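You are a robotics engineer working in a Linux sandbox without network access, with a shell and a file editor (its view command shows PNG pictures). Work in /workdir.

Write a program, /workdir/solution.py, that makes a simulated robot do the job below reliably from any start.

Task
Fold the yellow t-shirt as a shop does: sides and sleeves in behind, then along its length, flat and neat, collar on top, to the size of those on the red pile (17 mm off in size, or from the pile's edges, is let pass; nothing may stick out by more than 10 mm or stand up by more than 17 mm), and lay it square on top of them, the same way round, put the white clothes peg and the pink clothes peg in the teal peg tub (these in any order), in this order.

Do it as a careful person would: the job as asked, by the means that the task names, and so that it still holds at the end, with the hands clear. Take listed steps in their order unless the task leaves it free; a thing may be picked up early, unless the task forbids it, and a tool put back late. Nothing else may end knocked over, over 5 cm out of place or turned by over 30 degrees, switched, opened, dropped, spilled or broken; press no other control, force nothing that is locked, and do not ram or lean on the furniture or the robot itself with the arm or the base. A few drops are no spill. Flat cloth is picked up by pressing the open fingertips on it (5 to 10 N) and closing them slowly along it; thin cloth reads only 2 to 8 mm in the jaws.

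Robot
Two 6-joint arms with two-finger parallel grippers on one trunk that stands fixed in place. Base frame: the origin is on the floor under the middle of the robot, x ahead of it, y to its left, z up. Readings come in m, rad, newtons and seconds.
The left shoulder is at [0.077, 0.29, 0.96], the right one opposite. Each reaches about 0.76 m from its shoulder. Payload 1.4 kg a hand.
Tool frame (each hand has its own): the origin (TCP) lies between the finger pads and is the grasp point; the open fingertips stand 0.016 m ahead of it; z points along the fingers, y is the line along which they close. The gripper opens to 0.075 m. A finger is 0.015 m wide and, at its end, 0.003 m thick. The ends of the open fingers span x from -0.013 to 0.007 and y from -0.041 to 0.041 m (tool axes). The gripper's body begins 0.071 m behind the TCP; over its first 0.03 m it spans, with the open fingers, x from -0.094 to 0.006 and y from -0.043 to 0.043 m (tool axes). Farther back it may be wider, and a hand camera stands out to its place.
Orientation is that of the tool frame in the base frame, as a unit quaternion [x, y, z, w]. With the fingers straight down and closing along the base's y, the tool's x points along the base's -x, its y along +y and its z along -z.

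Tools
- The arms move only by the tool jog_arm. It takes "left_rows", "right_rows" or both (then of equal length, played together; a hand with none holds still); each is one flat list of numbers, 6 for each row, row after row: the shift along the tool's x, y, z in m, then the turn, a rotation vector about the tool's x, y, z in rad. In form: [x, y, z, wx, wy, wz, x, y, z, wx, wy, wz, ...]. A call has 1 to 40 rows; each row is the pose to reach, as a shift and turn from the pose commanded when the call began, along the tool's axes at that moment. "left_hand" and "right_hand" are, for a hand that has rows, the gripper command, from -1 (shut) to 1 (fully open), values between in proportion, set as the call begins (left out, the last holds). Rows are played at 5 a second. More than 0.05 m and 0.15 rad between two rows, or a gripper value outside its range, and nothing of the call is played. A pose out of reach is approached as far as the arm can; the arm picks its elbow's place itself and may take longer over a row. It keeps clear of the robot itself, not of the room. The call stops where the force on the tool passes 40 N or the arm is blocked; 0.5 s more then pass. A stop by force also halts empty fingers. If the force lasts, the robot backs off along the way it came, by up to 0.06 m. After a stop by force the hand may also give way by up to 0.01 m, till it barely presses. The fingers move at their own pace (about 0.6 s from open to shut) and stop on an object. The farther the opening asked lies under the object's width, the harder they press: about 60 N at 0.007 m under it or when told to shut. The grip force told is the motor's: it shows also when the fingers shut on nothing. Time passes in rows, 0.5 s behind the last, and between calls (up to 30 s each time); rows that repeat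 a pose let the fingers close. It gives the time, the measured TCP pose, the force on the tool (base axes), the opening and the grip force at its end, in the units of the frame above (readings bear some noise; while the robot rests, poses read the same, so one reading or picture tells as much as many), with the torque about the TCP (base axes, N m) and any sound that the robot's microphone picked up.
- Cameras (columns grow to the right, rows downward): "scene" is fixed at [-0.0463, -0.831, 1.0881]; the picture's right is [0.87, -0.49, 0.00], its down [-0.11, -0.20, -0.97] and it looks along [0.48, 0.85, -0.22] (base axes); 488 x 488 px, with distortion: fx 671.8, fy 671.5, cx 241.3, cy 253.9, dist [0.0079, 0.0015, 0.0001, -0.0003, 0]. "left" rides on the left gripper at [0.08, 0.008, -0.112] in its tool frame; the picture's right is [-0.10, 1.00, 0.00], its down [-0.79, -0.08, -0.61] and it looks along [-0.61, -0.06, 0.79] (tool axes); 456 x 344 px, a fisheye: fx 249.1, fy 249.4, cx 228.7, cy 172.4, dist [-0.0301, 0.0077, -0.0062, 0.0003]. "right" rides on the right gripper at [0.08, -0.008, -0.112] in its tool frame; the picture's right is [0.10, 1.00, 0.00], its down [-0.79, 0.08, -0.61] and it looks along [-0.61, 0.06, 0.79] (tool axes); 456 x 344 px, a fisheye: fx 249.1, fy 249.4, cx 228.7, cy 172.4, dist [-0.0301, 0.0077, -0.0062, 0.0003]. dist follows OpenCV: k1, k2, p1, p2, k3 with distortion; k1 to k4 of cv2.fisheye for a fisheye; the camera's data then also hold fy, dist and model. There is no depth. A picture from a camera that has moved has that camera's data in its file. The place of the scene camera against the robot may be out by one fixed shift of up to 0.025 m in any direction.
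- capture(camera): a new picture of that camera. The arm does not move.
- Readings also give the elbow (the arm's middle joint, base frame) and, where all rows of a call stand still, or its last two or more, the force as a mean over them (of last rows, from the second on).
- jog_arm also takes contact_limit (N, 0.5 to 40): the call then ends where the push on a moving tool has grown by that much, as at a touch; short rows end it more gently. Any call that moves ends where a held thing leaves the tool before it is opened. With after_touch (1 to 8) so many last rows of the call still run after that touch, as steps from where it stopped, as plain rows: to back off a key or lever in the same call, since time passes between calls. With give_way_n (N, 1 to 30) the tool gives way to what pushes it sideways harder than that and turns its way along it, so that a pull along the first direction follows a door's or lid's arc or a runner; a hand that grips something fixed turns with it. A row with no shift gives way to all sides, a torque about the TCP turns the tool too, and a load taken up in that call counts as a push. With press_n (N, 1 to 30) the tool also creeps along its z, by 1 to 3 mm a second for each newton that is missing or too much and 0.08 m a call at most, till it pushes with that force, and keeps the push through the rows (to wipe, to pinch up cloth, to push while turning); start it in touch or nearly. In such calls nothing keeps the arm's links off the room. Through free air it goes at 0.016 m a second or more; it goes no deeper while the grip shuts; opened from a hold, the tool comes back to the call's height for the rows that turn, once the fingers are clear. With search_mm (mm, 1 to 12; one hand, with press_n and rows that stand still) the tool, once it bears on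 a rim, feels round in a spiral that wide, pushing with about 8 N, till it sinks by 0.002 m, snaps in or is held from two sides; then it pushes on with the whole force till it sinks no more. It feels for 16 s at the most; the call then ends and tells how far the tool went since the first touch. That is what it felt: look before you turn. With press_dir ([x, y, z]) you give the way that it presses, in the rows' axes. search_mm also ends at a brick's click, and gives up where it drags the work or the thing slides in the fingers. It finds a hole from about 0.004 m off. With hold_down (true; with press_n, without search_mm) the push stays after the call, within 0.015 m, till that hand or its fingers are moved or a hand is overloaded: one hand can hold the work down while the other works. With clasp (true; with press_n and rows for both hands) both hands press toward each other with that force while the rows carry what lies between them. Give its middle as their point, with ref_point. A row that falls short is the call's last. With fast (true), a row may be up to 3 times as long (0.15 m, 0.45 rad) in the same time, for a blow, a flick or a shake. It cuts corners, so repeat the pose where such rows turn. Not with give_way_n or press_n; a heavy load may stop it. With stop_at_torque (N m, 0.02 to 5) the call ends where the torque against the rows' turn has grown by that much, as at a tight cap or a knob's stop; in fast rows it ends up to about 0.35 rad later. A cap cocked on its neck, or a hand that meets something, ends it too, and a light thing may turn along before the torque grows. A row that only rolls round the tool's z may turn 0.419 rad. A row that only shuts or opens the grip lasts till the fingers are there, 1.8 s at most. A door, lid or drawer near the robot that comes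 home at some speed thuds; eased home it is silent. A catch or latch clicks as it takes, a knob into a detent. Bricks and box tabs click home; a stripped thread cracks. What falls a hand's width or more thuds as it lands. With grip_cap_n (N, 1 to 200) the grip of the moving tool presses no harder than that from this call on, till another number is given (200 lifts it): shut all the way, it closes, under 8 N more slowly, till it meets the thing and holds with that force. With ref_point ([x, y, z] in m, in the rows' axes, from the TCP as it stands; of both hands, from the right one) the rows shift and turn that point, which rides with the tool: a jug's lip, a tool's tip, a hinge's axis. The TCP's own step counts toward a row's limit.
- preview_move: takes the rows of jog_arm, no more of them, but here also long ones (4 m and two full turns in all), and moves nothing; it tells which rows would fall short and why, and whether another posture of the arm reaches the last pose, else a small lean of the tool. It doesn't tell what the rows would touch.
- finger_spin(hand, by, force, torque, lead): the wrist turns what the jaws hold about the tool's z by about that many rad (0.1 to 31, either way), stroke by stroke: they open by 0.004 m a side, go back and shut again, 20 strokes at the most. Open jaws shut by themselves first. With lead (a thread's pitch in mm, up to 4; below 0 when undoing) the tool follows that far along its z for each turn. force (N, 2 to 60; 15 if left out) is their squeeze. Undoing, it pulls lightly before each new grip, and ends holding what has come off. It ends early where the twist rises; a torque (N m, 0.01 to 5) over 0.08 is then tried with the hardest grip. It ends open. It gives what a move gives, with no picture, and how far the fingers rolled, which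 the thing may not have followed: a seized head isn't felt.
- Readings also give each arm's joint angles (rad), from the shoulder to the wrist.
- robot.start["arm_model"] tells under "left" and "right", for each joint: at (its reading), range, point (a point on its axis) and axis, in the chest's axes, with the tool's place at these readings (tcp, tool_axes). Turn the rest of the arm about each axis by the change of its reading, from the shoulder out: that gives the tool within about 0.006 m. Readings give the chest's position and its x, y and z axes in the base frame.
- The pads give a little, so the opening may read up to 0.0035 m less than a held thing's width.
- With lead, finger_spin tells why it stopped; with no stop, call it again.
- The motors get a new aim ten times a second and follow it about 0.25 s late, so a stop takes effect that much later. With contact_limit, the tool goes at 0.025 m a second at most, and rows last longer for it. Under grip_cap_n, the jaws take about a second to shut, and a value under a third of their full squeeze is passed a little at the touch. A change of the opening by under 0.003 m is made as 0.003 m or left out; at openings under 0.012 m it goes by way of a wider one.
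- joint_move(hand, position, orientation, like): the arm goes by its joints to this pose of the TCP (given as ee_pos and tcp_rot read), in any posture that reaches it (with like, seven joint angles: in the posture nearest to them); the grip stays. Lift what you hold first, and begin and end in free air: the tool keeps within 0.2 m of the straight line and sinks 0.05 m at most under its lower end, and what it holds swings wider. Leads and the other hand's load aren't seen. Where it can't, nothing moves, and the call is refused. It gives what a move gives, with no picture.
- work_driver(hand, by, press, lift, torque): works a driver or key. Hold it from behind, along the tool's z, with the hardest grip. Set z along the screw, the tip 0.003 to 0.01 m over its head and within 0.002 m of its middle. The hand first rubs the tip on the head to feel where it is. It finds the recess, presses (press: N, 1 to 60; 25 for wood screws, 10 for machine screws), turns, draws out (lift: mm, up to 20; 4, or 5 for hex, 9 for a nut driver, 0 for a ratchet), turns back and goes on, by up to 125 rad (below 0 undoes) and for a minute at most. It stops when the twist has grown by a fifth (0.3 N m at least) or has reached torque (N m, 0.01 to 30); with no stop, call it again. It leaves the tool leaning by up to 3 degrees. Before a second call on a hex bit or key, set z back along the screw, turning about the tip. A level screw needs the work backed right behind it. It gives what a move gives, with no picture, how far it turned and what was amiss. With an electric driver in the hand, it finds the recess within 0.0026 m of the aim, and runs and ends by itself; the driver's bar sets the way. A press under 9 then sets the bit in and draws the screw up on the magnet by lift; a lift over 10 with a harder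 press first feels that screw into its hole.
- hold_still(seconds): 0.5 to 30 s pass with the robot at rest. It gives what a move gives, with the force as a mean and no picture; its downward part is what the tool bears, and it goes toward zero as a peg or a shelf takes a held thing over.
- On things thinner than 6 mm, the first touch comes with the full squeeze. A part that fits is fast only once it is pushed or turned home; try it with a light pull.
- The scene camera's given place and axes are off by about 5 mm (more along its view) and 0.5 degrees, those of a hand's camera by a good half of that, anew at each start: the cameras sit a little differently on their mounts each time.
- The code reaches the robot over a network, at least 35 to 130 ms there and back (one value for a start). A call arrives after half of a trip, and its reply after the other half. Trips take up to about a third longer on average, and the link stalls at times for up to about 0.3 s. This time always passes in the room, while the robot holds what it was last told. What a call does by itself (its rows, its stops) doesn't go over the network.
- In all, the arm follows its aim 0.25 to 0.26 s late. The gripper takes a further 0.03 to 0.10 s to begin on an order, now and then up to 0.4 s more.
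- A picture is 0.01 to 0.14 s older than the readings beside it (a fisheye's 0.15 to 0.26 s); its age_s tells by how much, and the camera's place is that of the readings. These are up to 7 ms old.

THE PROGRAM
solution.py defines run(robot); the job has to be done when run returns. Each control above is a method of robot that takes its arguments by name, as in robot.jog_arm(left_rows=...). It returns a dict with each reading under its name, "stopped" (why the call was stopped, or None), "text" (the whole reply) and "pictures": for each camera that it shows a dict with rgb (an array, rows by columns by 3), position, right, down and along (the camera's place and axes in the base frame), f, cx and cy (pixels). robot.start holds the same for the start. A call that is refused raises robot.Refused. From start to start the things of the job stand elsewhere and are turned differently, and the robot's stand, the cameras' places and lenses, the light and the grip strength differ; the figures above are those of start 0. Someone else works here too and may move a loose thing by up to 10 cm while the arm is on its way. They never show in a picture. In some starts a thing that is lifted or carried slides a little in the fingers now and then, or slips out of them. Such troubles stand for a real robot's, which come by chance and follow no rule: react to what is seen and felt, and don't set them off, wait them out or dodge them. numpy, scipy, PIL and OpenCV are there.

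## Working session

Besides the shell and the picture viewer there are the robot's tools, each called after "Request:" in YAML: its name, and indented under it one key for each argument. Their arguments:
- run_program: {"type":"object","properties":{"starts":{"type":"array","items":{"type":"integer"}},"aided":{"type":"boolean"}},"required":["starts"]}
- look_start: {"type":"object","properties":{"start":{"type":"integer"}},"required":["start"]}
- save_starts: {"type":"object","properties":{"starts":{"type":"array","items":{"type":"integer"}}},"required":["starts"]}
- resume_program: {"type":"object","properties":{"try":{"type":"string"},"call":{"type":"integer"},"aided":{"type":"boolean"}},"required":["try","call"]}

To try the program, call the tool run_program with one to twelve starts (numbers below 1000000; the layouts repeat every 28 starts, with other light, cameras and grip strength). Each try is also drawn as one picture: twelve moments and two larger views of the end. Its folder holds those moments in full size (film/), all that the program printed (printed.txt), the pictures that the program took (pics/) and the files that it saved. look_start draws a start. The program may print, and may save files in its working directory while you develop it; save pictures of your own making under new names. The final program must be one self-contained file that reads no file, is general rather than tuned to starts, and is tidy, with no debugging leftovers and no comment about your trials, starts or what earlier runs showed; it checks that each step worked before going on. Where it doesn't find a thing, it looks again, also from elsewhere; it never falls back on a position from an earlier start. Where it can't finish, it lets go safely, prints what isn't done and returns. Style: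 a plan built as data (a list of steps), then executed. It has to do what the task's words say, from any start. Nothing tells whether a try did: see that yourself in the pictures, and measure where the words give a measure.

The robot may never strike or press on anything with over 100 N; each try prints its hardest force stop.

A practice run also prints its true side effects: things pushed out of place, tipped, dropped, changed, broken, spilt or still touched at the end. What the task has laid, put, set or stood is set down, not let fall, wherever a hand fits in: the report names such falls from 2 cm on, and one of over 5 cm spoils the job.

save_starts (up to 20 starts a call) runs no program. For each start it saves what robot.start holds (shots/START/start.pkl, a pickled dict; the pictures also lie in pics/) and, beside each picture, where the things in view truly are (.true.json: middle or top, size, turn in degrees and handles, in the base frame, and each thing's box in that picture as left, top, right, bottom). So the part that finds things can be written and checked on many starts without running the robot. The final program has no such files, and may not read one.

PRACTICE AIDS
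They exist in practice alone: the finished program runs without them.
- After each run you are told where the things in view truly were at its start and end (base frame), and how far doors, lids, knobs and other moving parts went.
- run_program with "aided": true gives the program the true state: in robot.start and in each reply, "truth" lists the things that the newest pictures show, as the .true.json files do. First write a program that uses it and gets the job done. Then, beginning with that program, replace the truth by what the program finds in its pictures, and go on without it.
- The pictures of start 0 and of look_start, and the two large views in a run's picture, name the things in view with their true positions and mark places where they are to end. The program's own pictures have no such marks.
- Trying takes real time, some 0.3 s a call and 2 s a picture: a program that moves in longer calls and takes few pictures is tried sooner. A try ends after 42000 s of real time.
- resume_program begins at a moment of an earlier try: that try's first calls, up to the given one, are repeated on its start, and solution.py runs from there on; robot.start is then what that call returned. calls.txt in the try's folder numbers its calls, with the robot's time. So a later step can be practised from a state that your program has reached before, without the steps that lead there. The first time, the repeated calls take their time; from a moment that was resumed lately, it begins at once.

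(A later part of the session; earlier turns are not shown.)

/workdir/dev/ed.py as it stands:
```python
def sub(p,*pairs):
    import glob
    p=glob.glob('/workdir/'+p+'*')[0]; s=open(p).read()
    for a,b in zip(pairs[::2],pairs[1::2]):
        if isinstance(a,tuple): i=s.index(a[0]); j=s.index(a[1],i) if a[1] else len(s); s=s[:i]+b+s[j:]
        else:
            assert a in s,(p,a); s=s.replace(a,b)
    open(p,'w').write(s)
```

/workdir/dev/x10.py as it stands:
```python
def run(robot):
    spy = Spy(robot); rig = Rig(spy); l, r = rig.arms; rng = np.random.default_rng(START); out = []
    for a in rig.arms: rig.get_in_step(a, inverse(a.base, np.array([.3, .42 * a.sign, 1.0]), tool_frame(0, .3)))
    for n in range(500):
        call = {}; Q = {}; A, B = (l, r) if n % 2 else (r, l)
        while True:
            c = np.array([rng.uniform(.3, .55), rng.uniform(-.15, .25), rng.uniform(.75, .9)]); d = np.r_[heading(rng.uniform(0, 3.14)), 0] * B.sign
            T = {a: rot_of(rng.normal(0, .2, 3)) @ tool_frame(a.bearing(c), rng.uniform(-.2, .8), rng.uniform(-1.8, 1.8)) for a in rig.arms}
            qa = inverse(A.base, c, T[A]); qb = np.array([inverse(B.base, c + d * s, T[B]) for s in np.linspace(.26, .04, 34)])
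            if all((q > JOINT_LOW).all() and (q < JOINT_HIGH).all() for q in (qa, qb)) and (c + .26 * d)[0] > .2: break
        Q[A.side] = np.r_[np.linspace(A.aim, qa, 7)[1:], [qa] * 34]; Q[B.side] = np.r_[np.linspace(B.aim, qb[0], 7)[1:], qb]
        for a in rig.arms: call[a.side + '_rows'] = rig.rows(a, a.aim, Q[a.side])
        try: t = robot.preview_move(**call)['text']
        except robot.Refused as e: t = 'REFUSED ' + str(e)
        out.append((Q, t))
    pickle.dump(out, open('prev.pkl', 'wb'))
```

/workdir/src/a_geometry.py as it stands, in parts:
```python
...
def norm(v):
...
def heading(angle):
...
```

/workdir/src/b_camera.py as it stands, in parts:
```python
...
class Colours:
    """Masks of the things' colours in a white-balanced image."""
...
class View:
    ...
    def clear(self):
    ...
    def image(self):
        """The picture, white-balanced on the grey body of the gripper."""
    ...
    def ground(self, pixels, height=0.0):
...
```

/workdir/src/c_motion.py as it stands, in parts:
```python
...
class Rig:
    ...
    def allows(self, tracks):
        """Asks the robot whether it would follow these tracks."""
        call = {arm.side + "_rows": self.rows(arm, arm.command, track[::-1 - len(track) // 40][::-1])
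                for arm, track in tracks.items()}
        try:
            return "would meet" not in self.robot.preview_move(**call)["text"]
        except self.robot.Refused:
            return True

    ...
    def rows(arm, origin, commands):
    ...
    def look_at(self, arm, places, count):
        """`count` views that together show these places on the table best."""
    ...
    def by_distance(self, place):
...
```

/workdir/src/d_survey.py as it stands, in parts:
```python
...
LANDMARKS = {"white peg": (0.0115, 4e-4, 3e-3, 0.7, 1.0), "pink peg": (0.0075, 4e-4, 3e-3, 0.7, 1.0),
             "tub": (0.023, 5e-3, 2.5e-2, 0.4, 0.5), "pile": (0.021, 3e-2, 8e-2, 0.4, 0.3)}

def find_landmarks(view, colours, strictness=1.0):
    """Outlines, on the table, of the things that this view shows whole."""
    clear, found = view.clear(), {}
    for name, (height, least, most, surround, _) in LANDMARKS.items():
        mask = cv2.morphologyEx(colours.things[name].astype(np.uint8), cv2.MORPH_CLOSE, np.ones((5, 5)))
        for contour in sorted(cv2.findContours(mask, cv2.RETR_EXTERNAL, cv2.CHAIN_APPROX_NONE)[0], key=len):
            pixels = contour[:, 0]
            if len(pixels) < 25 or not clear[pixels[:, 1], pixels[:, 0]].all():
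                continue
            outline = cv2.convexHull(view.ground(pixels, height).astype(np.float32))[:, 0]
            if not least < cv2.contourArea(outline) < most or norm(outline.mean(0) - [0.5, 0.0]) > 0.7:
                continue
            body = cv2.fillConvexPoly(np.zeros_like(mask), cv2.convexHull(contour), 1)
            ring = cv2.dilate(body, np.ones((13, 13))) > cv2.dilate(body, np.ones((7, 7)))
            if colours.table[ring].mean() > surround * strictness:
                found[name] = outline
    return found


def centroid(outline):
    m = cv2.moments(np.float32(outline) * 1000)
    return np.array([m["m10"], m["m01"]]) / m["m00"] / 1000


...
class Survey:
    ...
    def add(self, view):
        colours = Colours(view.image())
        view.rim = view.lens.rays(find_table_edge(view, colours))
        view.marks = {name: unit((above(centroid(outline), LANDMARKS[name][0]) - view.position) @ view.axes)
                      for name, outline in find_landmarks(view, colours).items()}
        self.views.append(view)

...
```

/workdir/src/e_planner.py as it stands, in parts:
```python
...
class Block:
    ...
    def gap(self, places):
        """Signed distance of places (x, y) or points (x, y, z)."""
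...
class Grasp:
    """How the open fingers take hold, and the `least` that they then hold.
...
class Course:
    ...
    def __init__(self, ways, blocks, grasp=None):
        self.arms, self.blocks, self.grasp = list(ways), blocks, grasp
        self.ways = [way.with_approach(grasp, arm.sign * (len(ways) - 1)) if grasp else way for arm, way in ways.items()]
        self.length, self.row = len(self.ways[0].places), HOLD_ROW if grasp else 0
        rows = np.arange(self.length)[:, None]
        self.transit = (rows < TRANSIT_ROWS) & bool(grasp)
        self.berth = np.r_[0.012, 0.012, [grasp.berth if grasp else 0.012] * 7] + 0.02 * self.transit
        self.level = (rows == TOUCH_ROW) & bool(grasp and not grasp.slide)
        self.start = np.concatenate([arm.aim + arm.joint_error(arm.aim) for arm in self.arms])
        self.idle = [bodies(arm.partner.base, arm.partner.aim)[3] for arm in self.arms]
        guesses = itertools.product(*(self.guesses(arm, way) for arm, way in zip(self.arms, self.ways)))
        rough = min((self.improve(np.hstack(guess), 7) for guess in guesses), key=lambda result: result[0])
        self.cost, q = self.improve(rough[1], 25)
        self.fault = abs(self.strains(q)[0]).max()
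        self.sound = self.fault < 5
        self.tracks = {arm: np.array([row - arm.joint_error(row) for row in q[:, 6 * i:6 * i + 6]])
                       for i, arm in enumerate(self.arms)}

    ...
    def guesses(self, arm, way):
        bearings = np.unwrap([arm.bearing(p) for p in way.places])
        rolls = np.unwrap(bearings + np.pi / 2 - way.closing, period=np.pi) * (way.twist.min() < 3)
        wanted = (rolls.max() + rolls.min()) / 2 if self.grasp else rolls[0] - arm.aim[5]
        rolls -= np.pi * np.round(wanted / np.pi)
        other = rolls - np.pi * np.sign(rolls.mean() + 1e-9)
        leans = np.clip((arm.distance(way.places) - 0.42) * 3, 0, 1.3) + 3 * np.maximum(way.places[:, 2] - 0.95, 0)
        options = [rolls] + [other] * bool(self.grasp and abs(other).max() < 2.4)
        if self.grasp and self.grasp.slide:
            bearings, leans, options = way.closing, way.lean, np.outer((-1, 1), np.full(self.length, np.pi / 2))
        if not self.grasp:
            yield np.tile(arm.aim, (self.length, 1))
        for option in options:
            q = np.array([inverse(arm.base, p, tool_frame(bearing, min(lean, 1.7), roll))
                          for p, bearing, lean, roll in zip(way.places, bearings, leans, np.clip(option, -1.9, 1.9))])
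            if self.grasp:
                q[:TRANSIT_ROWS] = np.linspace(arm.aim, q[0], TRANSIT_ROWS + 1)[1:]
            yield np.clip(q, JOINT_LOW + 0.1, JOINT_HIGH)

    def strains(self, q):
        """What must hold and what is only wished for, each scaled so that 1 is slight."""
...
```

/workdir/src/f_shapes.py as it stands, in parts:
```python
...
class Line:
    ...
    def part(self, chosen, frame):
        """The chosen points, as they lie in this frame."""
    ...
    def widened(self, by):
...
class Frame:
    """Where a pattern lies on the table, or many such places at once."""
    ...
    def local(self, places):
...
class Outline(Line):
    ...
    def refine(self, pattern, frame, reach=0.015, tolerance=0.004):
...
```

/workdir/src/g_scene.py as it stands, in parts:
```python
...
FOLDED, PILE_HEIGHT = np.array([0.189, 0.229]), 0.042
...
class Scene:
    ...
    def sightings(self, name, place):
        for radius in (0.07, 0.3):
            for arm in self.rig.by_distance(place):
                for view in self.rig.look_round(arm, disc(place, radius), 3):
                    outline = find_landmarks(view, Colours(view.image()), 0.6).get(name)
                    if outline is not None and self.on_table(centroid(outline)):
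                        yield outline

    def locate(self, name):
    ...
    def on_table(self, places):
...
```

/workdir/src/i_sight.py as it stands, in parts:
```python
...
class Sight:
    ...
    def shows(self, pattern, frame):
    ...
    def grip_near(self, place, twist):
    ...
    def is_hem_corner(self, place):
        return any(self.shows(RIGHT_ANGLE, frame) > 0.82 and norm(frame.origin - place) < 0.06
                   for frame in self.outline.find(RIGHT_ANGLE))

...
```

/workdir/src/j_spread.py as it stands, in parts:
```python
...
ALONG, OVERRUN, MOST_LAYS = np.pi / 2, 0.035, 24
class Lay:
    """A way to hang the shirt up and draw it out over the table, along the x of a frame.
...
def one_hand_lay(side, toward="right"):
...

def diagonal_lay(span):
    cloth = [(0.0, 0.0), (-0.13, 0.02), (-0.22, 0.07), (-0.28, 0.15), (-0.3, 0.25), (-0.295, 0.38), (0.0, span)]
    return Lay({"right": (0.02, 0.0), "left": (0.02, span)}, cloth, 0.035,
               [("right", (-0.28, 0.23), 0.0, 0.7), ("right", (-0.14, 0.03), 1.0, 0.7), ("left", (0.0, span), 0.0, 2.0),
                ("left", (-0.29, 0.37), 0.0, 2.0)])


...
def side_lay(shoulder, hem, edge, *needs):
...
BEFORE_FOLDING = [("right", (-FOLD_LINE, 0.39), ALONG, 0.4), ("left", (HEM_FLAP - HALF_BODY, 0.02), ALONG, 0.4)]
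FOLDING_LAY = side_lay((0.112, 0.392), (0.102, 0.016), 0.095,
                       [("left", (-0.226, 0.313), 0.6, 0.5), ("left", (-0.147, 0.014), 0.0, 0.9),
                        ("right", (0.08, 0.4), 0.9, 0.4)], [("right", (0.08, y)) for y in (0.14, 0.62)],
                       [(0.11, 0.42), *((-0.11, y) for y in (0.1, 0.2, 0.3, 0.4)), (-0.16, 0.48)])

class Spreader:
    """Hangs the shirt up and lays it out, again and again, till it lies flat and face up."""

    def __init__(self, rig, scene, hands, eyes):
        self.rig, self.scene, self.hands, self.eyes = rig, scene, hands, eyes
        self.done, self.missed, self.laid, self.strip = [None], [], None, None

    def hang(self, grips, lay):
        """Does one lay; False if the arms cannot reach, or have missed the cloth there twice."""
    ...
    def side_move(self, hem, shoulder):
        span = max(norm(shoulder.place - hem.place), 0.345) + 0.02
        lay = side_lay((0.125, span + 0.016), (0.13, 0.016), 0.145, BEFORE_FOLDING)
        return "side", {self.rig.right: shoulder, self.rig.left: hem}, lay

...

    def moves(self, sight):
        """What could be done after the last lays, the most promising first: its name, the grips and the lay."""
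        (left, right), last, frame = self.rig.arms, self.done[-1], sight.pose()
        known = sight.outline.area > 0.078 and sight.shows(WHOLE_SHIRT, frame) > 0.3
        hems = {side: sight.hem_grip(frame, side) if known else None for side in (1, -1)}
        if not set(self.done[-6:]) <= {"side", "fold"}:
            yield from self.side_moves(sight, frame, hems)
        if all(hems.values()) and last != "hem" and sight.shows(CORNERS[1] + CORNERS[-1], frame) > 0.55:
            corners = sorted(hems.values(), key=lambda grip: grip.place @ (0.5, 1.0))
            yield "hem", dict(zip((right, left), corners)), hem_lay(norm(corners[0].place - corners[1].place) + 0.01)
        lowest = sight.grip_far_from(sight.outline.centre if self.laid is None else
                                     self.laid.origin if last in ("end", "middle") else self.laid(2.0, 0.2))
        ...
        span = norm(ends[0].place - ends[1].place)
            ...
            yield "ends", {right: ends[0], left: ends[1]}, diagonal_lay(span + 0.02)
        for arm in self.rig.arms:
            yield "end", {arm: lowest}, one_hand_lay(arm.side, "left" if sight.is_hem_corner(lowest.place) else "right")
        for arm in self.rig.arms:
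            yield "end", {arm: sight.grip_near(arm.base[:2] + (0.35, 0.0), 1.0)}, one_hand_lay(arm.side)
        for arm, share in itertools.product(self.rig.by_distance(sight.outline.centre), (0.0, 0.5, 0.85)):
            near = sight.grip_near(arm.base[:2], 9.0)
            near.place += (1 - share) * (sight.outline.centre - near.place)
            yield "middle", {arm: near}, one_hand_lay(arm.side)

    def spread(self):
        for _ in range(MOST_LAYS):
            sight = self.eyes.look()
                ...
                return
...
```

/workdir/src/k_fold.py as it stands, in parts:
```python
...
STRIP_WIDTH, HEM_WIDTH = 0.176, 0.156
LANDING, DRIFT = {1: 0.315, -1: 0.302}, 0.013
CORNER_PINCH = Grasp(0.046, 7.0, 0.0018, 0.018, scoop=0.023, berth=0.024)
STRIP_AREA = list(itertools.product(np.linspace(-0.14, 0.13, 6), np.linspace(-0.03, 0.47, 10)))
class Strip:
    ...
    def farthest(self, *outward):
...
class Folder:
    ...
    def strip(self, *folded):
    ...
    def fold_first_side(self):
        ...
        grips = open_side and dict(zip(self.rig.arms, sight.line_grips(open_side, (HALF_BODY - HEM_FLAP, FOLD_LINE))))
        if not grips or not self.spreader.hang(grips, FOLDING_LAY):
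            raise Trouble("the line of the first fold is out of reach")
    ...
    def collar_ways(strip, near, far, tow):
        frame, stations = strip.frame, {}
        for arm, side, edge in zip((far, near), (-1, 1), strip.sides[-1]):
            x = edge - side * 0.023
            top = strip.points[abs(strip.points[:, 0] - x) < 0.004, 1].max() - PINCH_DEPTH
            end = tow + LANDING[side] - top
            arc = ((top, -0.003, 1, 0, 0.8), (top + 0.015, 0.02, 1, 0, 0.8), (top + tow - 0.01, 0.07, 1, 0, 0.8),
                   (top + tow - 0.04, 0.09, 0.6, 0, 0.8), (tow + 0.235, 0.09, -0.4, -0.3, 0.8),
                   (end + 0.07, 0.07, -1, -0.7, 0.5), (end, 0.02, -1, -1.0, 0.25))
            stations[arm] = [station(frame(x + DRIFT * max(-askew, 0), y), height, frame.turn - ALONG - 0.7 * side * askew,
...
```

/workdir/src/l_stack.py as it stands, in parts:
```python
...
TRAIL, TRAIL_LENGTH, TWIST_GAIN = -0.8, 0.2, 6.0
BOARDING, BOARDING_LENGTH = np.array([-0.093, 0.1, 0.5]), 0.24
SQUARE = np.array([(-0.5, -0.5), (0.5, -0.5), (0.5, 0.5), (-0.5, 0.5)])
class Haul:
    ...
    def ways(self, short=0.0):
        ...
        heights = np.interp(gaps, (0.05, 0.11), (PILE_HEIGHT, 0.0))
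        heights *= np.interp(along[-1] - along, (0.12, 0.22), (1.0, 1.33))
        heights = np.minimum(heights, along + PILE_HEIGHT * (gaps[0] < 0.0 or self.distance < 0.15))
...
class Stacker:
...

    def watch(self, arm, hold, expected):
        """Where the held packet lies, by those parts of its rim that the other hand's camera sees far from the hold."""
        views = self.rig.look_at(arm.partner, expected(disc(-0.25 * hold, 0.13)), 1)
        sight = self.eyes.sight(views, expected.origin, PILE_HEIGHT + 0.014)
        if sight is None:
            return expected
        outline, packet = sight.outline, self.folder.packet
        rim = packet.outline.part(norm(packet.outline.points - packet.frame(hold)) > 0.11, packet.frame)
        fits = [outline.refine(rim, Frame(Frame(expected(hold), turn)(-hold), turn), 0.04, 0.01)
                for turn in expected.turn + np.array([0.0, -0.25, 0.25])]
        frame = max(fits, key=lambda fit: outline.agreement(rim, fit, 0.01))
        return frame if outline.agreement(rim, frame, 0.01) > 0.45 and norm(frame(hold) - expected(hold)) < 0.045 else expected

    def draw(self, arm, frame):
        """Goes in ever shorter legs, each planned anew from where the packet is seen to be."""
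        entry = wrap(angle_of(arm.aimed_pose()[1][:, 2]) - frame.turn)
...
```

```bash
cd /workdir && python3 dev/fit2.py 047 | cut -c1-420; for s in 141 142 143 144 146 147 150 151; do echo $s; grep -E "seen|RESULT|truth|packet" runs/047_start$s/log.txt | cut -d' ' -f2- | cut -c1-170 | tail -9; done; python3 dev/held.py 250 6 '047_start*'
```

```text
[-0.902  0.146  8.858]
141/10 entry 0.17 true [ 0.41  0.25  0.07 -0.03 -0.06] hand [0.27 0.24 0.29 0.27 0.26] old [0.16 0.07 0.07 0.1  0.1 ] new [ 0.06 -0.02 -0.02  0.    0.01] hold [[80, -59], [75, -58], [69, -53], [68, -51], [66, -51]]
142/16 entry -0.34 true [ 0.02 -0.13 -0.16 -0.15] hand [-0.02  0.01 -0.07 -0.11] old [0.33 0.29 0.2  0.19] new [0.24 0.21 0.12 0.12] hold [[94, -55], [93, -57], [90, -60], [90, -59]]
143/19 entry 0.08 true [ 0.32  0.07 -0.02 -0.02] hand [0.29 0.09 0.18 0.18] old [0.12 0.05 0.04 0.02] new [ 0.06 -0.03 -0.03 -0.05] hold [[80, -54], [74, -56], [72, -50], [71, -50]]
144/14 entry 0.16 true [0.56 0.34 0.05 0.01] hand [0.34 0.06 0.1  0.1 ] old [-0.04 -0.1  -0.05 -0.04] new [-0.11 -0.2  -0.15 -0.14] hold [[75, -65], [71, -66], [68, -54], [68, -52]]
146/14 entry -0.47 true [ 0.1  -0.18 -0.18 -0.24 -0.26] hand [0.33 0.34 0.36 0.31 0.35] old [0.37 0.38 0.34 0.33 0.33] new [0.29 0.3  0.26 0.25 0.25] hold [[78, -66], [78, -65], [74, -67], [73, -67], [73, -66]]
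147/10 entry 0.16 true [ 0.3   0.19  0.07 -0.01 -0.07] hand [0.27 0.13 0.11 0.11 0.09] old [0.12 0.08 0.03 0.03 0.03] new [ 0.02 -0.02 -0.08 -0.08 -0.07] hold [[79, -65], [78, -66], [75, -64], [75, -64], [75, -64]]
150/12 entry 0.16 true [ 0.17  0.   -0.01 -0.06 -0.05] hand [0.19 0.18 0.19 0.12 0.17] old [0.07 0.11 0.05 0.04 0.02] new [ 0.03  0.07  0.02  0.01 -0.01] hold [[77, -60], [81, -52], [78, -54], [76, -53], [73, -53]]
151/20 entry -0.08 true [ 0.24  0.05  0.05 -0.   -0.03] hand [-0.12 -0.15 -0.12 -0.11 -0.07] old [-0.05  0.   -0.05 -0.06 -0.06] new [-0.07 -0.01 -0.06 -0.08 -0.07] hold [[91, -66], [101, -64], [97, -65], [96, -62], [96, -61]]
141
  truth [[105, 9], [13, 165], [-150, 75], [-48, -89], [-87, 116], [-22, 43]]
True   seen [-4, 43] 0.254 hold [86, -59] hand [94, 7] 0.531
  truth [[53, 127], [-124, 63], [-52, -113], [110, -34], [-59, 99], [-6, 13]]
True   seen [5, 17] 0.114 hold [74, -62] hand [86, -36] 0.559
  truth [[66, 108], [-116, 61], [-61, -120], [106, -56], [-49, 92], [-4, 0]]
True   seen [4, 6] 0.044 hold [71, -64] hand [78, -55] 0.473
  truth [[71, 101], [-115, 59], [-66, -124], [111, -76], [-44, 88], [-2, -7]]
  packet [0.183, 0.212] [0.607, -0.113] 4.409
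  RESULT [183, 212] [14, -1] -0.018 over r,c,l,f [22, -8, -12, -5]
142
  packet [0.204, 0.233] [0.331, 0.314] 6.285
  truth [[37, 4], [8, 185], [-194, 153], [-126, -35], [-86, 180], [-69, 77]]
False   seen [-52, 54] 0.412 hold [74, -64] hand [42, 25] -0.418
  truth [[43, 162], [-158, 144], [-112, -46], [60, -21], [-49, 158], [-43, 60]]
False   seen [-19, 31] 0.211 hold [74, -64] hand [66, -17] -0.424
  truth [[59, 149], [-138, 134], [-110, -62], [72, -47], [-33, 136], [-30, 41]]
True   seen [0, 3] -0.066 hold [74, -43] hand [71, -45] -0.441
  truth [[61, 149], [-136, 131], [-107, -65], [78, -54], [-31, 132], [-27, 38]]
  packet [0.197, 0.19] [0.711, 0.237] 5.3967
143
  truth [[83, -57], [81, 128], [-112, 111], [-81, -73], [-28, 129], [-3, 26]]
True   seen [-7, 38] 0.127 hold [72, -71] hand [73, -24] 0.249
  truth [[80, -81], [90, 96], [-103, 91], [-84, -93], [-18, 106], [-1, 1]]
True   seen [-3, 16] 0.04 hold [68, -68] hand [68, -49] 0.326
  truth [[82, -91], [92, 86], [-101, 84], [-83, -102], [-16, 97], [1, -8]]
True   seen [2, 2] 0.006 hold [67, -61] hand [69, -59] 0.317
  truth [[88, -98], [94, 86], [-101, 84], [-84, -101], [-16, 97], [2, -9]]
  packet [0.189, 0.217] [0.606, -0.277] 4.9037
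  RESULT [189, 217] [-2, 2] 0.026 over r,c,l,f [0, -4, 10, -7]
144
  truth [[95, -14], [38, 154], [-143, 90], [-56, -79], [-64, 115], [-7, 40]]
True   seen [-2, 43] 0.33 hold [75, -76] hand [94, -4] 0.295
  truth [[83, -76], [47, 123], [-122, 77], [-65, -107], [-39, 106], [2, 2]]
True   seen [9, 6] 0.083 hold [65, -67] hand [79, -55] 0.318
  truth [[80, -86], [52, 115], [-119, 76], [-69, -109], [-35, 102], [1, -4]]
True   seen [9, 1] 0.049 hold [64, -66] hand [76, -63] 0.296
  truth [[93, -83], [53, 116], [-118, 76], [-68, -110], [-34, 102], [4, -5]]
  packet [0.199, 0.22] [0.602, -0.147] 4.7258
  RESULT [199, 220] [14, -2] 0.034 over r,c,l,f [22, 2, 7, -1]
146
  truth [[-40, 208], [-188, 114], [-68, -67], [85, 36], [-100, 177], [-48, 67]]
True   seen [-3, 28] 0.067 hold [83, -57] hand [84, -23] -0.074
  truth [[-28, 199], [-177, 108], [-61, -75], [93, 25], [-88, 169], [-40, 59]]
True   seen [5, 17] 0.106 hold [72, -61] hand [83, -36] -0.07
  truth [[-11, 188], [-168, 105], [-64, -84], [93, 2], [-74, 160], [-34, 48]]
True   seen [5, 5] 0.028 hold [69, -59] hand [76, -53] -0.085
  truth [[-5, 180], [-162, 107], [-60, -89], [103, -2], [-69, 155], [-30, 42]]
  packet [0.189, 0.205] [0.707, -0.302] 4.3726
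  RESULT [189, 205] [25, 26] -0.135 over r,c,l,f [33, 19, -14, -26]
147
  truth [[-14, 168], [-156, 91], [-57, -80], [95, -1], [-82, 134], [-25, 44]]
True   seen [-3, 31] 0.264 hold [84, -59] hand [94, -4] 0.369
  truth [[18, 147], [-142, 84], [-60, -97], [99, -36], [-60, 115], [-14, 20]]
True   seen [3, 13] 0.118 hold [78, -60] hand [87, -38] 0.345
  truth [[26, 138], [-136, 81], [-64, -104], [97, -52], [-55, 114], [-13, 11]]
True   seen [2, 8] 0.079 hold [75, -68] hand [81, -54] 0.315
  truth [[37, 129], [-130, 79], [-71, -109], [99, -79], [-46, 110], [-10, 1]]
  packet [0.185, 0.214] [0.578, -0.146] 4.3747
  RESULT [185, 214] [5, 2] -0.036 over r,c,l,f [4, -5, -1, -1]
150
  truth [[88, -46], [64, 140], [-92, 135], [-95, -67], [-26, 126], [-13, 35]]
True   seen [-20, 41] 0.093 hold [82, -67] hand [69, -18] 0.403
  truth [[95, -72], [77, 112], [-84, 114], [-87, -94], [-16, 104], [-3, 8]]
True   seen [-9, 21] 0.118 hold [75, -78] hand [75, -47] 0.402
  truth [[96, -95], [88, 87], [-73, 99], [-89, -107], [-7, 87], [2, -11]]
True   seen [-3, 4] 0.049 hold [75, -77] hand [75, -69] 0.36
  truth [[106, -112], [91, 80], [-71, 89], [-82, -118], [-4, 77], [6, -20]]
  packet [0.195, 0.218] [0.517, -0.223] 4.9917
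  RESULT [195, 218] [0, -8] 0.018 over r,c,l,f [8, -10, 4, 3]
151
  truth [[52, -40], [29, 139], [-155, 108], [-112, -69], [-62, 135], [-46, 34]]
True   seen [-35, 33] 0.113 hold [97, -72] hand [69, -28] -0.156
  truth [[76, -63], [57, 117], [-137, 88], [-99, -90], [-42, 119], [-24, 12]]
True   seen [-19, 19] 0.102 hold [98, -83] hand [87, -53] -0.115
  truth [[85, -89], [77, 93], [-119, 74], [-92, -104], [-24, 103], [-11, -9]]
True   seen [-6, 0] 0.067 hold [96, -82] hand [95, -76] -0.124
  truth [[87, -100], [82, 84], [-118, 65], [-91, -109], [-16, 97], [-7, -15]]
  packet [0.212, 0.21] [0.657, 0.055] 5.7398
  RESULT [212, 210] [1, -5] -0.01 over r,c,l,f [27, -9, 13, 0]
```

View /workdir/pics/tmp.png

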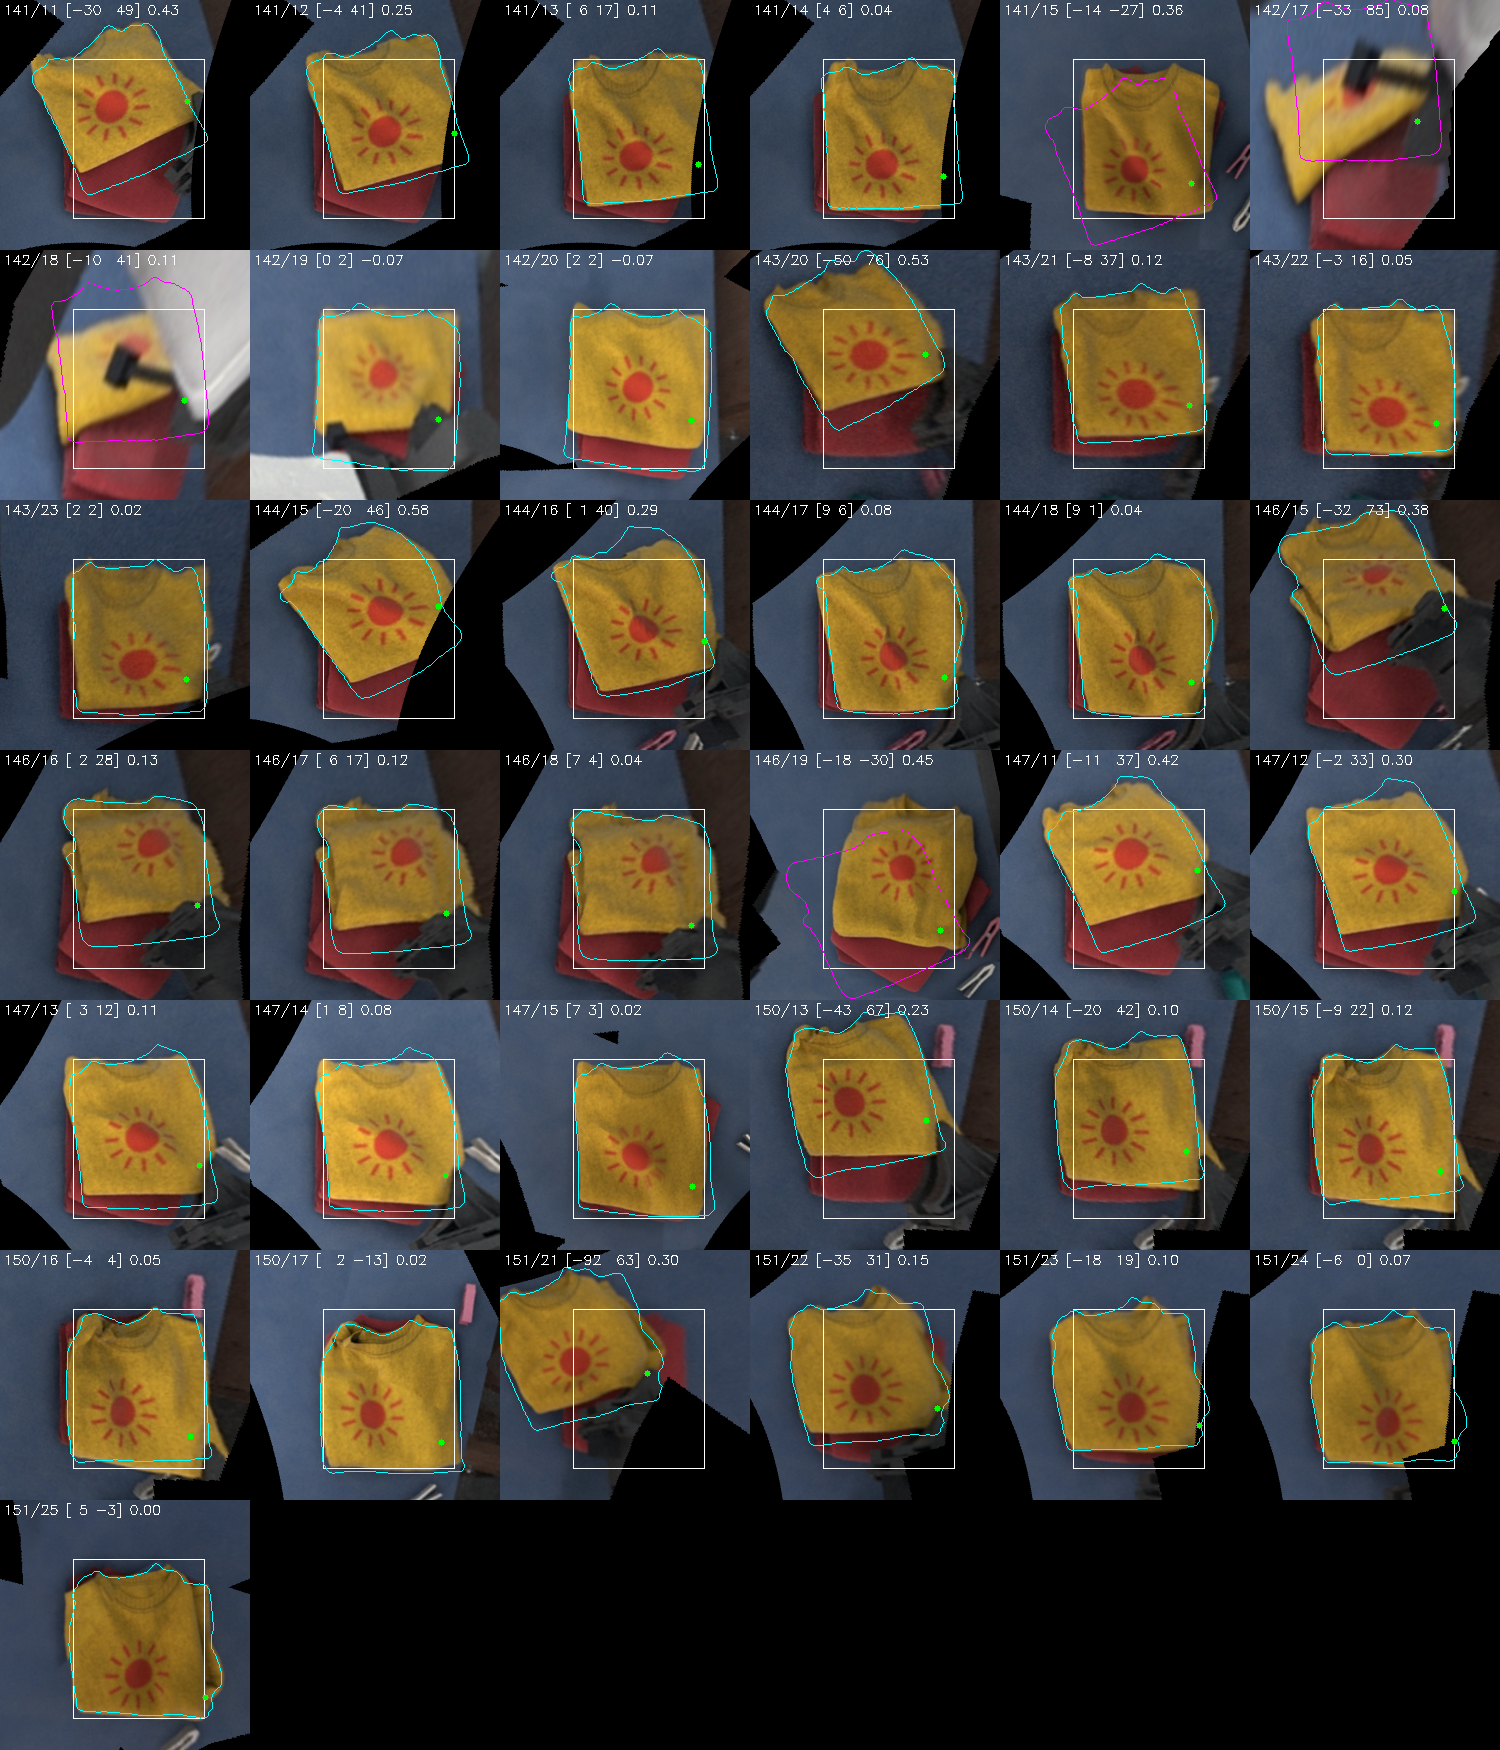

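```bash
cd /workdir && grep -E "STEP|look " runs/047_start147/log.txt | cut -c1-70 | tr '\n' ';'; sed -n 75,188p src/d_*.py | grep -n "find_landmarks" ; sed -n 95,228p src/a_*.py | grep -E "^\s*(def|class|\"\"\")" | cut -c1-170
```

```text
[1|0|c0] STEP find the things;[98|109|c98] STEP move the white peg aside;[127|145|c125] STEP move the pink peg aside;[129|148|c127] STEP spread the shirt;[135|154|c132] look 1 the_shirt 0.034 [0.446, 0.19] h73;[321|185|c148] look 2 end 0.055 [0.441, 0.15] h46;[481|218|c166] look 3 ends 0.101 [0.524, 0.204] h41;[634|253|c184] look 4 hem 0.141 [0.506, 0.237] h24;[758|282|c200] look 5 side 0.134 [0.51, 0.236] h27;[890|311|c216] look 6 side 0.112 [0.477, 0.243] h32;[890|311|c216] STEP fold in the first side;[1010|341|c232] look 7 first_side 0.106 [0.433, 0.258] h33;[1010|341|c232] STEP fold in the second side;[1077|356|c241] STEP fold in the second sleeve;[1083|364|c247] look 8 second_sleeve 0.085 [0.413, 0.246] h33;[1163|386|c262] look 9 second_sleeve 0.069 [0.389, 0.262] h47;[1163|386|c262] STEP fold it along its length;[1325|412|c276] look 10 its_length 0.04 [0.377, 0.301] h38;[1325|412|c277] STEP lay it on the pile;[1572|448|c294] look 11 the_pile 0.032 [0.631, -0.14] h101;[1612|451|c298] look 12 the_pile 0.034 [0.613, -0.149] h100;[1655|454|c302] look 13 the_pile 0.036 [0.593, -0.147] h100;[1694|456|c306] look 14 the_pile 0.037 [0.586, -0.144] h100;[1748|468|c315] look 15 the_pile 0.037 [0.577, -0.146] h79;[1749|468|c316] STEP put the white peg in the tub;[1769|493|c337] STEP put the pink peg in the tub;def skeleton(base, q):
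    """Points on the six joint axes, the axes, and the tool's orientation."""
def forward(base, q):
def inverse(base, p, tool):
    """Joint angles for a pose; the elbow is straight where it is out of reach."""
def gravity_load(points, axes, tool):
def tool_frame(facing, lean=0.0, roll=0.0):
    """Fingers down, leaning by `lean` toward the direction `facing`; unrolled, they close across it."""
class Arm:
    """One arm: its calibration, and where it has been told to go."""
    def __init__(self, side, start):
    def update(self, reply):
    def joint_error(self, q):
    def pose_at(self, q, way=0.0):
        """The true pose that goes with the readings q."""
    def pose(self):
    def aimed_pose(self):
    def joints_for(self, p, tool):
    def camera_at(self, q, way=0.0):
    def bearing(self, p):
    def distance(self, p):
    def spare_reach(self, places, height):
        """Roughly how much farther the fingertips could go."""
    def spare_pinch(self, places, closing, twist):
        """The same with both fingertips on the table, closing within `twist` of a direction."""
    def within_reach(self, place, height):
    def rest_joints(self):
```

```bash
cd /workdir && python3 dev/pleat.py 046 047 | cut -c1-150 | head -50; grep -c "follow False" runs/04[4-7]_*/log.txt | grep -v ":0"
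```

```text
112/7 d 340 before -0.09 after 0.13 0.85 [3.1,2.2][[-1,5,-4],[-0,-7,1]] [2.9,2.2][[-2,-2,-1],[3,5,3]] [0.45, 0.45] 3.12
114/7 d 356 before 0.03 after 0.13 0.79 [3,3.2][[6,2,3],[-6,-2,2]] [2.7,2.7][[0,-2,1],[0,6,6]] [0.362, 0.638] 3.04
114/24 d 330 before -0.20 after 0.15 0.79 [2.4,1.9][[8,1,3],[-12,-6,2]] [2.4,1.9][[2,-1,1],[-0,3,4]] [0.362, 0.638] 3.04
118/5 d 349 before 0.09 after 0.09 0.84 [2.2,2.1][[-6,4,-5],[-1,-6,0]] [2.2,1.9][[0,-1,1],[1,2,1]] [0.475, 0.425] 3.12
119/9 d 315 before -0.03 after -0.04 0.71 [2.7,1.9][[-0,9,0],[1,-4,1]] [2.7,1.9][[-2,-7,-2],[2,7,2]] [0.4, 0.475] 3.12
119/22 d 349 before 0.05 after -0.19 0.51 [2.4,3.1][[-2,6,0],[-1,-8,-0]] [2.4,2.7][[1,-3,1],[2,-0,-0]] [0.4, 0.475] 3.12
123/12 d 355 before -0.05 after 0.21 0.77 [2.7,2.7][[9,1,7],[-5,2,5]] [2.7,2.3][[1,-1,1],[4,7,5]] [0.325, 0.513] 3.2
127/7 d 336 before -0.04 after 0.10 0.64 [3.1,2][[1,4,0],[-3,-9,3]] [3.1,2][[2,-2,0],[3,4,7]] [0.238, 0.675] 3.28
128/8 d 355 before -0.07 after 0.07 0.90 [2,2.6][[5,6,3],[-2,-4,6]] [2,2.4][[4,-0,1],[1,2,2]] [0.362, 0.5] 3.12
140/7 d 355 before 0.00 after 0.06 0.81 [2.5,2.7][[-4,3,-6],[-2,-5,-3]] [2.2,2.5][[-1,-3,-0],[2,4,1]] [0.45, 0.45] 3.12
141/7 d 353 before 0.11 after 0.14 0.81 [2.9,2.3][[1,7,-0],[-2,-6,4]] [2.6,2.3][[-2,-5,-1],[2,3,3]] [0.438, 0.513] 3.04
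142/13 d 354 before 0.08 after 0.18 0.78 [2.5,1.8][[5,2,2],[-8,-6,3]] [2.5,1.8][[1,-1,2],[2,1,2]] [0.362, 0.638] 3.04
143/15 d 362 before 0.07 after 0.17 0.80 [2.8,2][[-1,4,-0],[2,-4,1]] [2.8,2][[1,-2,1],[3,2,2]] [0.412, 0.388] 3.12
144/7 d 361 before 0.12 after 0.11 0.82 [2.9,2.2][[0,6,2],[-2,-1,1]] [2.7,2.2][[-3,-3,0],[4,4,2]] [0.438, 0.475] 3.04
144/11 d 360 before 0.05 after 0.11 0.86 [3.4,2.2][[1,6,3],[-2,-4,1]] [3.2,2][[-0,-3,2],[2,3,2]] [0.438, 0.475] 3.04
146/10 d 352 before -0.00 after 0.10 0.84 [3.4,2.4][[-1,7,-2],[1,-2,3]] [3.3,2.2][[-1,-3,2],[3,5,3]] [0.475, 0.425] 3.12
147/7 d 356 before 0.14 after 0.17 0.79 [2.7,2.9][[-1,4,0],[-2,-4,1]] [2.7,2.5][[-1,-3,-1],[3,5,3]] [0.4, 0.475] 3.12
148/7 d 330 before -0.19 after 0.00 0.85 [2.6,2.2][[0,4,-2],[-2,-5,1]] [2.6,2.2][[-0,-3,1],[2,5,3]] [0.438, 0.462] 3.04
148/14 d 319 before -0.05 after -0.18 0.53 [2.9,2.4][[-1,3,-2],[-2,-5,2]] [2.9,2.4][[-1,-5,0],[2,7,1]] [0.438, 0.462] 3.04
148/16 d 335 before -0.25 after -0.10 0.60 [2.9,2.2][[-2,3,-3],[-2,-4,1]] [2.9,2.2][[-2,-4,1],[2,4,2]] [0.438, 0.462] 3.04
150/7 d 363 before 0.11 after 0.02 0.64 [2.1,2.1][[-2,6,-3],[-1,-6,-0]] [2.1,2.1][[-0,1,-0],[2,3,0]] [0.388, 0.4] 3.12
150/9 d 340 before -0.09 after 0.14 0.67 [3.3,3][[0,5,-4],[1,-5,0]] [3.3,3][[1,-0,-2],[3,2,2]] [0.388, 0.4] 3.12
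151/10 d 356 before 0.02 after 0.18 0.75 [3,2.2][[9,1,4],[-5,3,8]] [2.9,1.9][[1,-2,-0],[4,4,3]] [0.325, 0.513] 3.2
151/17 d 334 before -0.17 after 0.07 0.81 [2.9,2.2][[6,1,4],[-7,-5,6]] [2.9,2.1][[-1,-0,-1],[2,5,3]] [0.325, 0.513] 3.2
153/5 d 363 before 0.04 after 0.13 0.83 [2.2,2.4][[5,5,1],[-1,-4,4]] [2.2,2.4][[-1,-1,-1],[3,3,2]] [0.375, 0.488] 3.12
153/7 d 366 before 0.03 after -0.22 0.58 [2.2,2.4][[-0,2,0],[-2,-3,3]] [2.2,2.4][[0,-1,-1],[1,1,0]] [0.375, 0.488] 3.12
153/9 d 309 before -0.17 after -0.09 0.59 [2.6,2.2][[1,4,1],[-2,-4,3]] [2.6,2.2][[-0,-4,-1],[2,7,3]] [0.375, 0.488] 3.12
153/14 d 357 before 0.02 after 0.09 0.87 [3.3,2.2][[1,4,1],[-3,-5,2]] [3.1,2.2][[-0,-3,-0],[2,3,2]] [0.375, 0.488] 3.12
153/18 d 354 before 0.05 after 0.14 0.80 [3.5,2.4][[1,3,0],[-2,-3,3]] [3.3,2.4][[-0,-4,-1],[0,1,1]] [0.375, 0.488] 3.12
runs/046_start127/log.txt:1
runs/047_start151/log.txt:1
```

```bash
cd /workdir && cat > /tmp/e1.py <<'EOF'
exec(open('dev/ed.py').read())
sub('src/e',
'''        self.fault = abs(self.strains(q)[0]).max()
''','''        jumps = np.diff(q[self.row:], axis=0, prepend=q[[self.row]] if grasp else self.start[None])
        self.fault = max(abs(self.strains(q)[0]).max(), abs(jumps).max() / 0.12)
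''',
'''        if self.grasp and self.grasp.slide:
            bearings, leans, options = way.closing, way.lean, np.outer((-1, 1), np.full(self.length, np.pi / 2))
''','''        if way.lean.min() > 1.2:
            sides = (-1, 1) if self.grasp else np.sign(arm.aim[5:])
            bearings, leans, options = way.closing, way.lean, np.outer(sides, np.full(self.length, np.pi / 2))
''')
sub('src/c',
'''        call = {arm.side + "_rows": self.rows(arm, arm.command, track[::-1 - len(track) // 40][::-1])
                for arm, track in tracks.items()}
''','''        call = {}
        for arm, track in tracks.items():
            commands = self.commands(arm, track, np.zeros(len(track)))[0]
            call[arm.side + "_rows"] = self.rows(arm, arm.command, commands[::-1 - len(track) // 40][::-1])
''')
sub('src/d',
('def find_landmarks','def centroid'),
'''def find_landmark(view, colours, name, strictness=1.0):
    """Outlines, on the table, of what this view shows whole that could be the thing; the largest first."""
    height, least, most, surround, _ = LANDMARKS[name]
    mask = cv2.morphologyEx(colours.things[name].astype(np.uint8), cv2.MORPH_CLOSE, np.ones((5, 5)))
    for contour in sorted(cv2.findContours(mask, cv2.RETR_EXTERNAL, cv2.CHAIN_APPROX_NONE)[0], key=len, reverse=True):
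        pixels = contour[:, 0]
        if len(pixels) < 25 or not view.clear()[pixels[:, 1], pixels[:, 0]].all():
            continue
        outline = cv2.convexHull(view.ground(pixels, height).astype(np.float32))[:, 0]
        if not least < cv2.contourArea(outline) < most or norm(outline.mean(0) - [0.5, 0.0]) > 0.7:
            continue
        body = cv2.fillConvexPoly(np.zeros_like(mask), cv2.convexHull(contour), 1)
        ring = cv2.dilate(body, np.ones((13, 13))) > cv2.dilate(body, np.ones((7, 7)))
        if colours.table[ring].mean() > surround * strictness:
            yield outline


''',
'''                      for name, outline in find_landmarks(view, colours).items()}''',
'''                      for name in LANDMARKS for outline in itertools.islice(find_landmark(view, colours, name), 1)}''')
sub('src/g',
'''                    outline = find_landmarks(view, Colours(view.image()), 0.6).get(name)
                    if outline is not None and self.on_table(centroid(outline)):
                        yield outline
''','''                    for outline in find_landmark(view, Colours(view.image()), name, 0.6):
                        if self.on_table(centroid(outline)) and self.things["pile"].gap(centroid(outline)) > 0.008:
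                            yield outline
''')
sub('src/i','> 0.82 and norm','> 0.88 and norm')
sub('src/j',
'''def diagonal_lay(span):''','''def heap_lay(side):
    cloth = [(0.05, -0.1), (0.05, 0.1), (-0.3, 0.13), (-0.3, -0.13)]
    return Lay({side: (0.02, 0.0)}, cloth, 0.015, [("left", (-0.3, 0.0), 0.0, 1.0)])


def diagonal_lay(span):''',
('FOLDING_LAY = ','class Spreader'),
'''

def folding_lay(span):
    return side_lay((0.112, span + 0.016), (0.102, 0.016), 0.095,
                    [("left", (-0.226, 0.313), 0.6, 0.5), ("left", (-0.147, 0.014), 0.0, 0.9),
                     ("right", (0.08, 0.4), 0.9, 0.4)], [("right", (0.08, y)) for y in (0.14, 0.62)],
                    [(0.11, 0.42), *((-0.11, y) for y in (0.1, 0.2, 0.3, 0.4)), (-0.16, 0.48)])


def taut(hem, shoulder):
    """How far apart the hands keep these grips so that the cloth between them hangs smooth."""
    return max(norm(shoulder.place - hem.place), 0.35) + 0.02


''',
'''        span = max(norm(shoulder.place - hem.place), 0.345) + 0.02
        lay = side_lay((0.125, span + 0.016), (0.13, 0.016), 0.145, BEFORE_FOLDING)
''','''        lay = side_lay((0.125, taut(hem, shoulder) + 0.016), (0.13, 0.016), 0.145, BEFORE_FOLDING)
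''',
'''    def moves(self, sight):
        """What could be done after the last lays, the most promising first: its name, the grips and the lay."""
''','''    def middle_moves(self, sight):
        for arm, share in itertools.product(self.rig.by_distance(sight.outline.centre), (0.0, 0.5, 0.85)):
            near = sight.grip_near(arm.base[:2], 9.0)
            near.place += (1 - share) * (sight.outline.centre - near.place)
            yield "middle", {arm: near}, heap_lay(arm.side)

    def moves(self, sight):
        """What could be done after the last lays, the most promising first: its name, the grips and the lay."""
        if self.scene.things["pile"].gap(sight.outline.centre) < 0:
            yield from self.middle_moves(sight)
''',
'''        for arm in self.rig.arms:
            yield "end", {arm: lowest}, one_hand_lay(arm.side, "left" if sight.is_hem_corner(lowest.place) else "right")
''','''        hem_first = sight.is_hem_corner(lowest.place) != (self.done.count("ends") % 4 == 3)
        for arm in self.rig.arms:
            yield "end", {arm: lowest}, one_hand_lay(arm.side, "left" if hem_first else "right")
''',
('''        for arm, share in itertools.product(self.rig.by_distance(sight.outline.centre), (0.0, 0.5, 0.85)):
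            near = sight.grip_near(arm.base[:2], 9.0)
            near.place += (1 - share) * (sight.outline.centre - near.place)
            yield "middle", {arm: near}, one_hand_lay''','''
    def spread'''),'''        yield from self.middle_moves(sight)
''')
sub('src/k',
'self.spreader.hang(grips, FOLDING_LAY)','self.spreader.hang(grips, folding_lay(taut(*grips.values())))',
'LANDING, DRIFT = {1: 0.315, -1: 0.302}, 0.013','LANDING, DRIFT = {1: 0.307, -1: 0.294}, 0.013',
'Grasp(0.046, 7.0, 0.0018, 0.018, scoop=0.023, berth=0.024)','Grasp(0.052, 7.0, 0.0014, 0.028, scoop=0.026, berth=0.024)',
('        for arm, side, edge in zip((far, near)','            end = tow'),
'''        for arm, side in zip((far, near), (-1, 1)):
            x, top = strip.farthest(0.85 * side, 0.5) + 0.03 * heading(-ALONG - 0.7 * side)
''',
'(end, 0.02, -1, -1.0, 0.25)','(end, 0.024, -1, -1.0, 0.25)')
sub('src/l',
('    def watch','    def draw'),
'''    def watch(self, arm, hold, expected):
        """Where the held packet lies, by the free corner of its fold as the other hand's camera sees it."""
        packet = self.folder.packet
        x, y = packet.frame.local(packet.outline.points).T
        corner = packet.outline.part((x < 0.0) & (y < 0.04), packet.frame)
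        views = self.rig.look_at(arm.partner, expected(corner.widened(0.02)[::10]), 1)
        sight = self.eyes.sight(views, expected.origin, PILE_HEIGHT + 0.007)
        if sight is None:
            return expected
        fits = [sight.outline.refine(corner, Frame(Frame(expected(hold), turn)(-hold), turn), 0.04, 0.008)
                for turn in expected.turn + np.array([0.0, -0.25, 0.25])]
        frame = max(fits, key=lambda fit: sight.shows(corner, fit))
        return frame if sight.shows(corner, frame) > 0.6 and norm(frame(hold) - expected(hold)) < 0.045 else expected

''',
'(1.0, 1.33))','(1.0, BOARDING_LIFT))',
'BOARDING, BOARDING_LENGTH = np.array([-0.093, 0.1, 0.5]), 0.24','BOARDING, BOARDING_LENGTH, BOARDING_LIFT = np.array([-0.093, 0.1, 0.5]), 0.24, 1.33')
EOF
python3 /tmp/e1.py && python3 dev/held.py 200 7 '047_start*'
```

```text
(no output)
```

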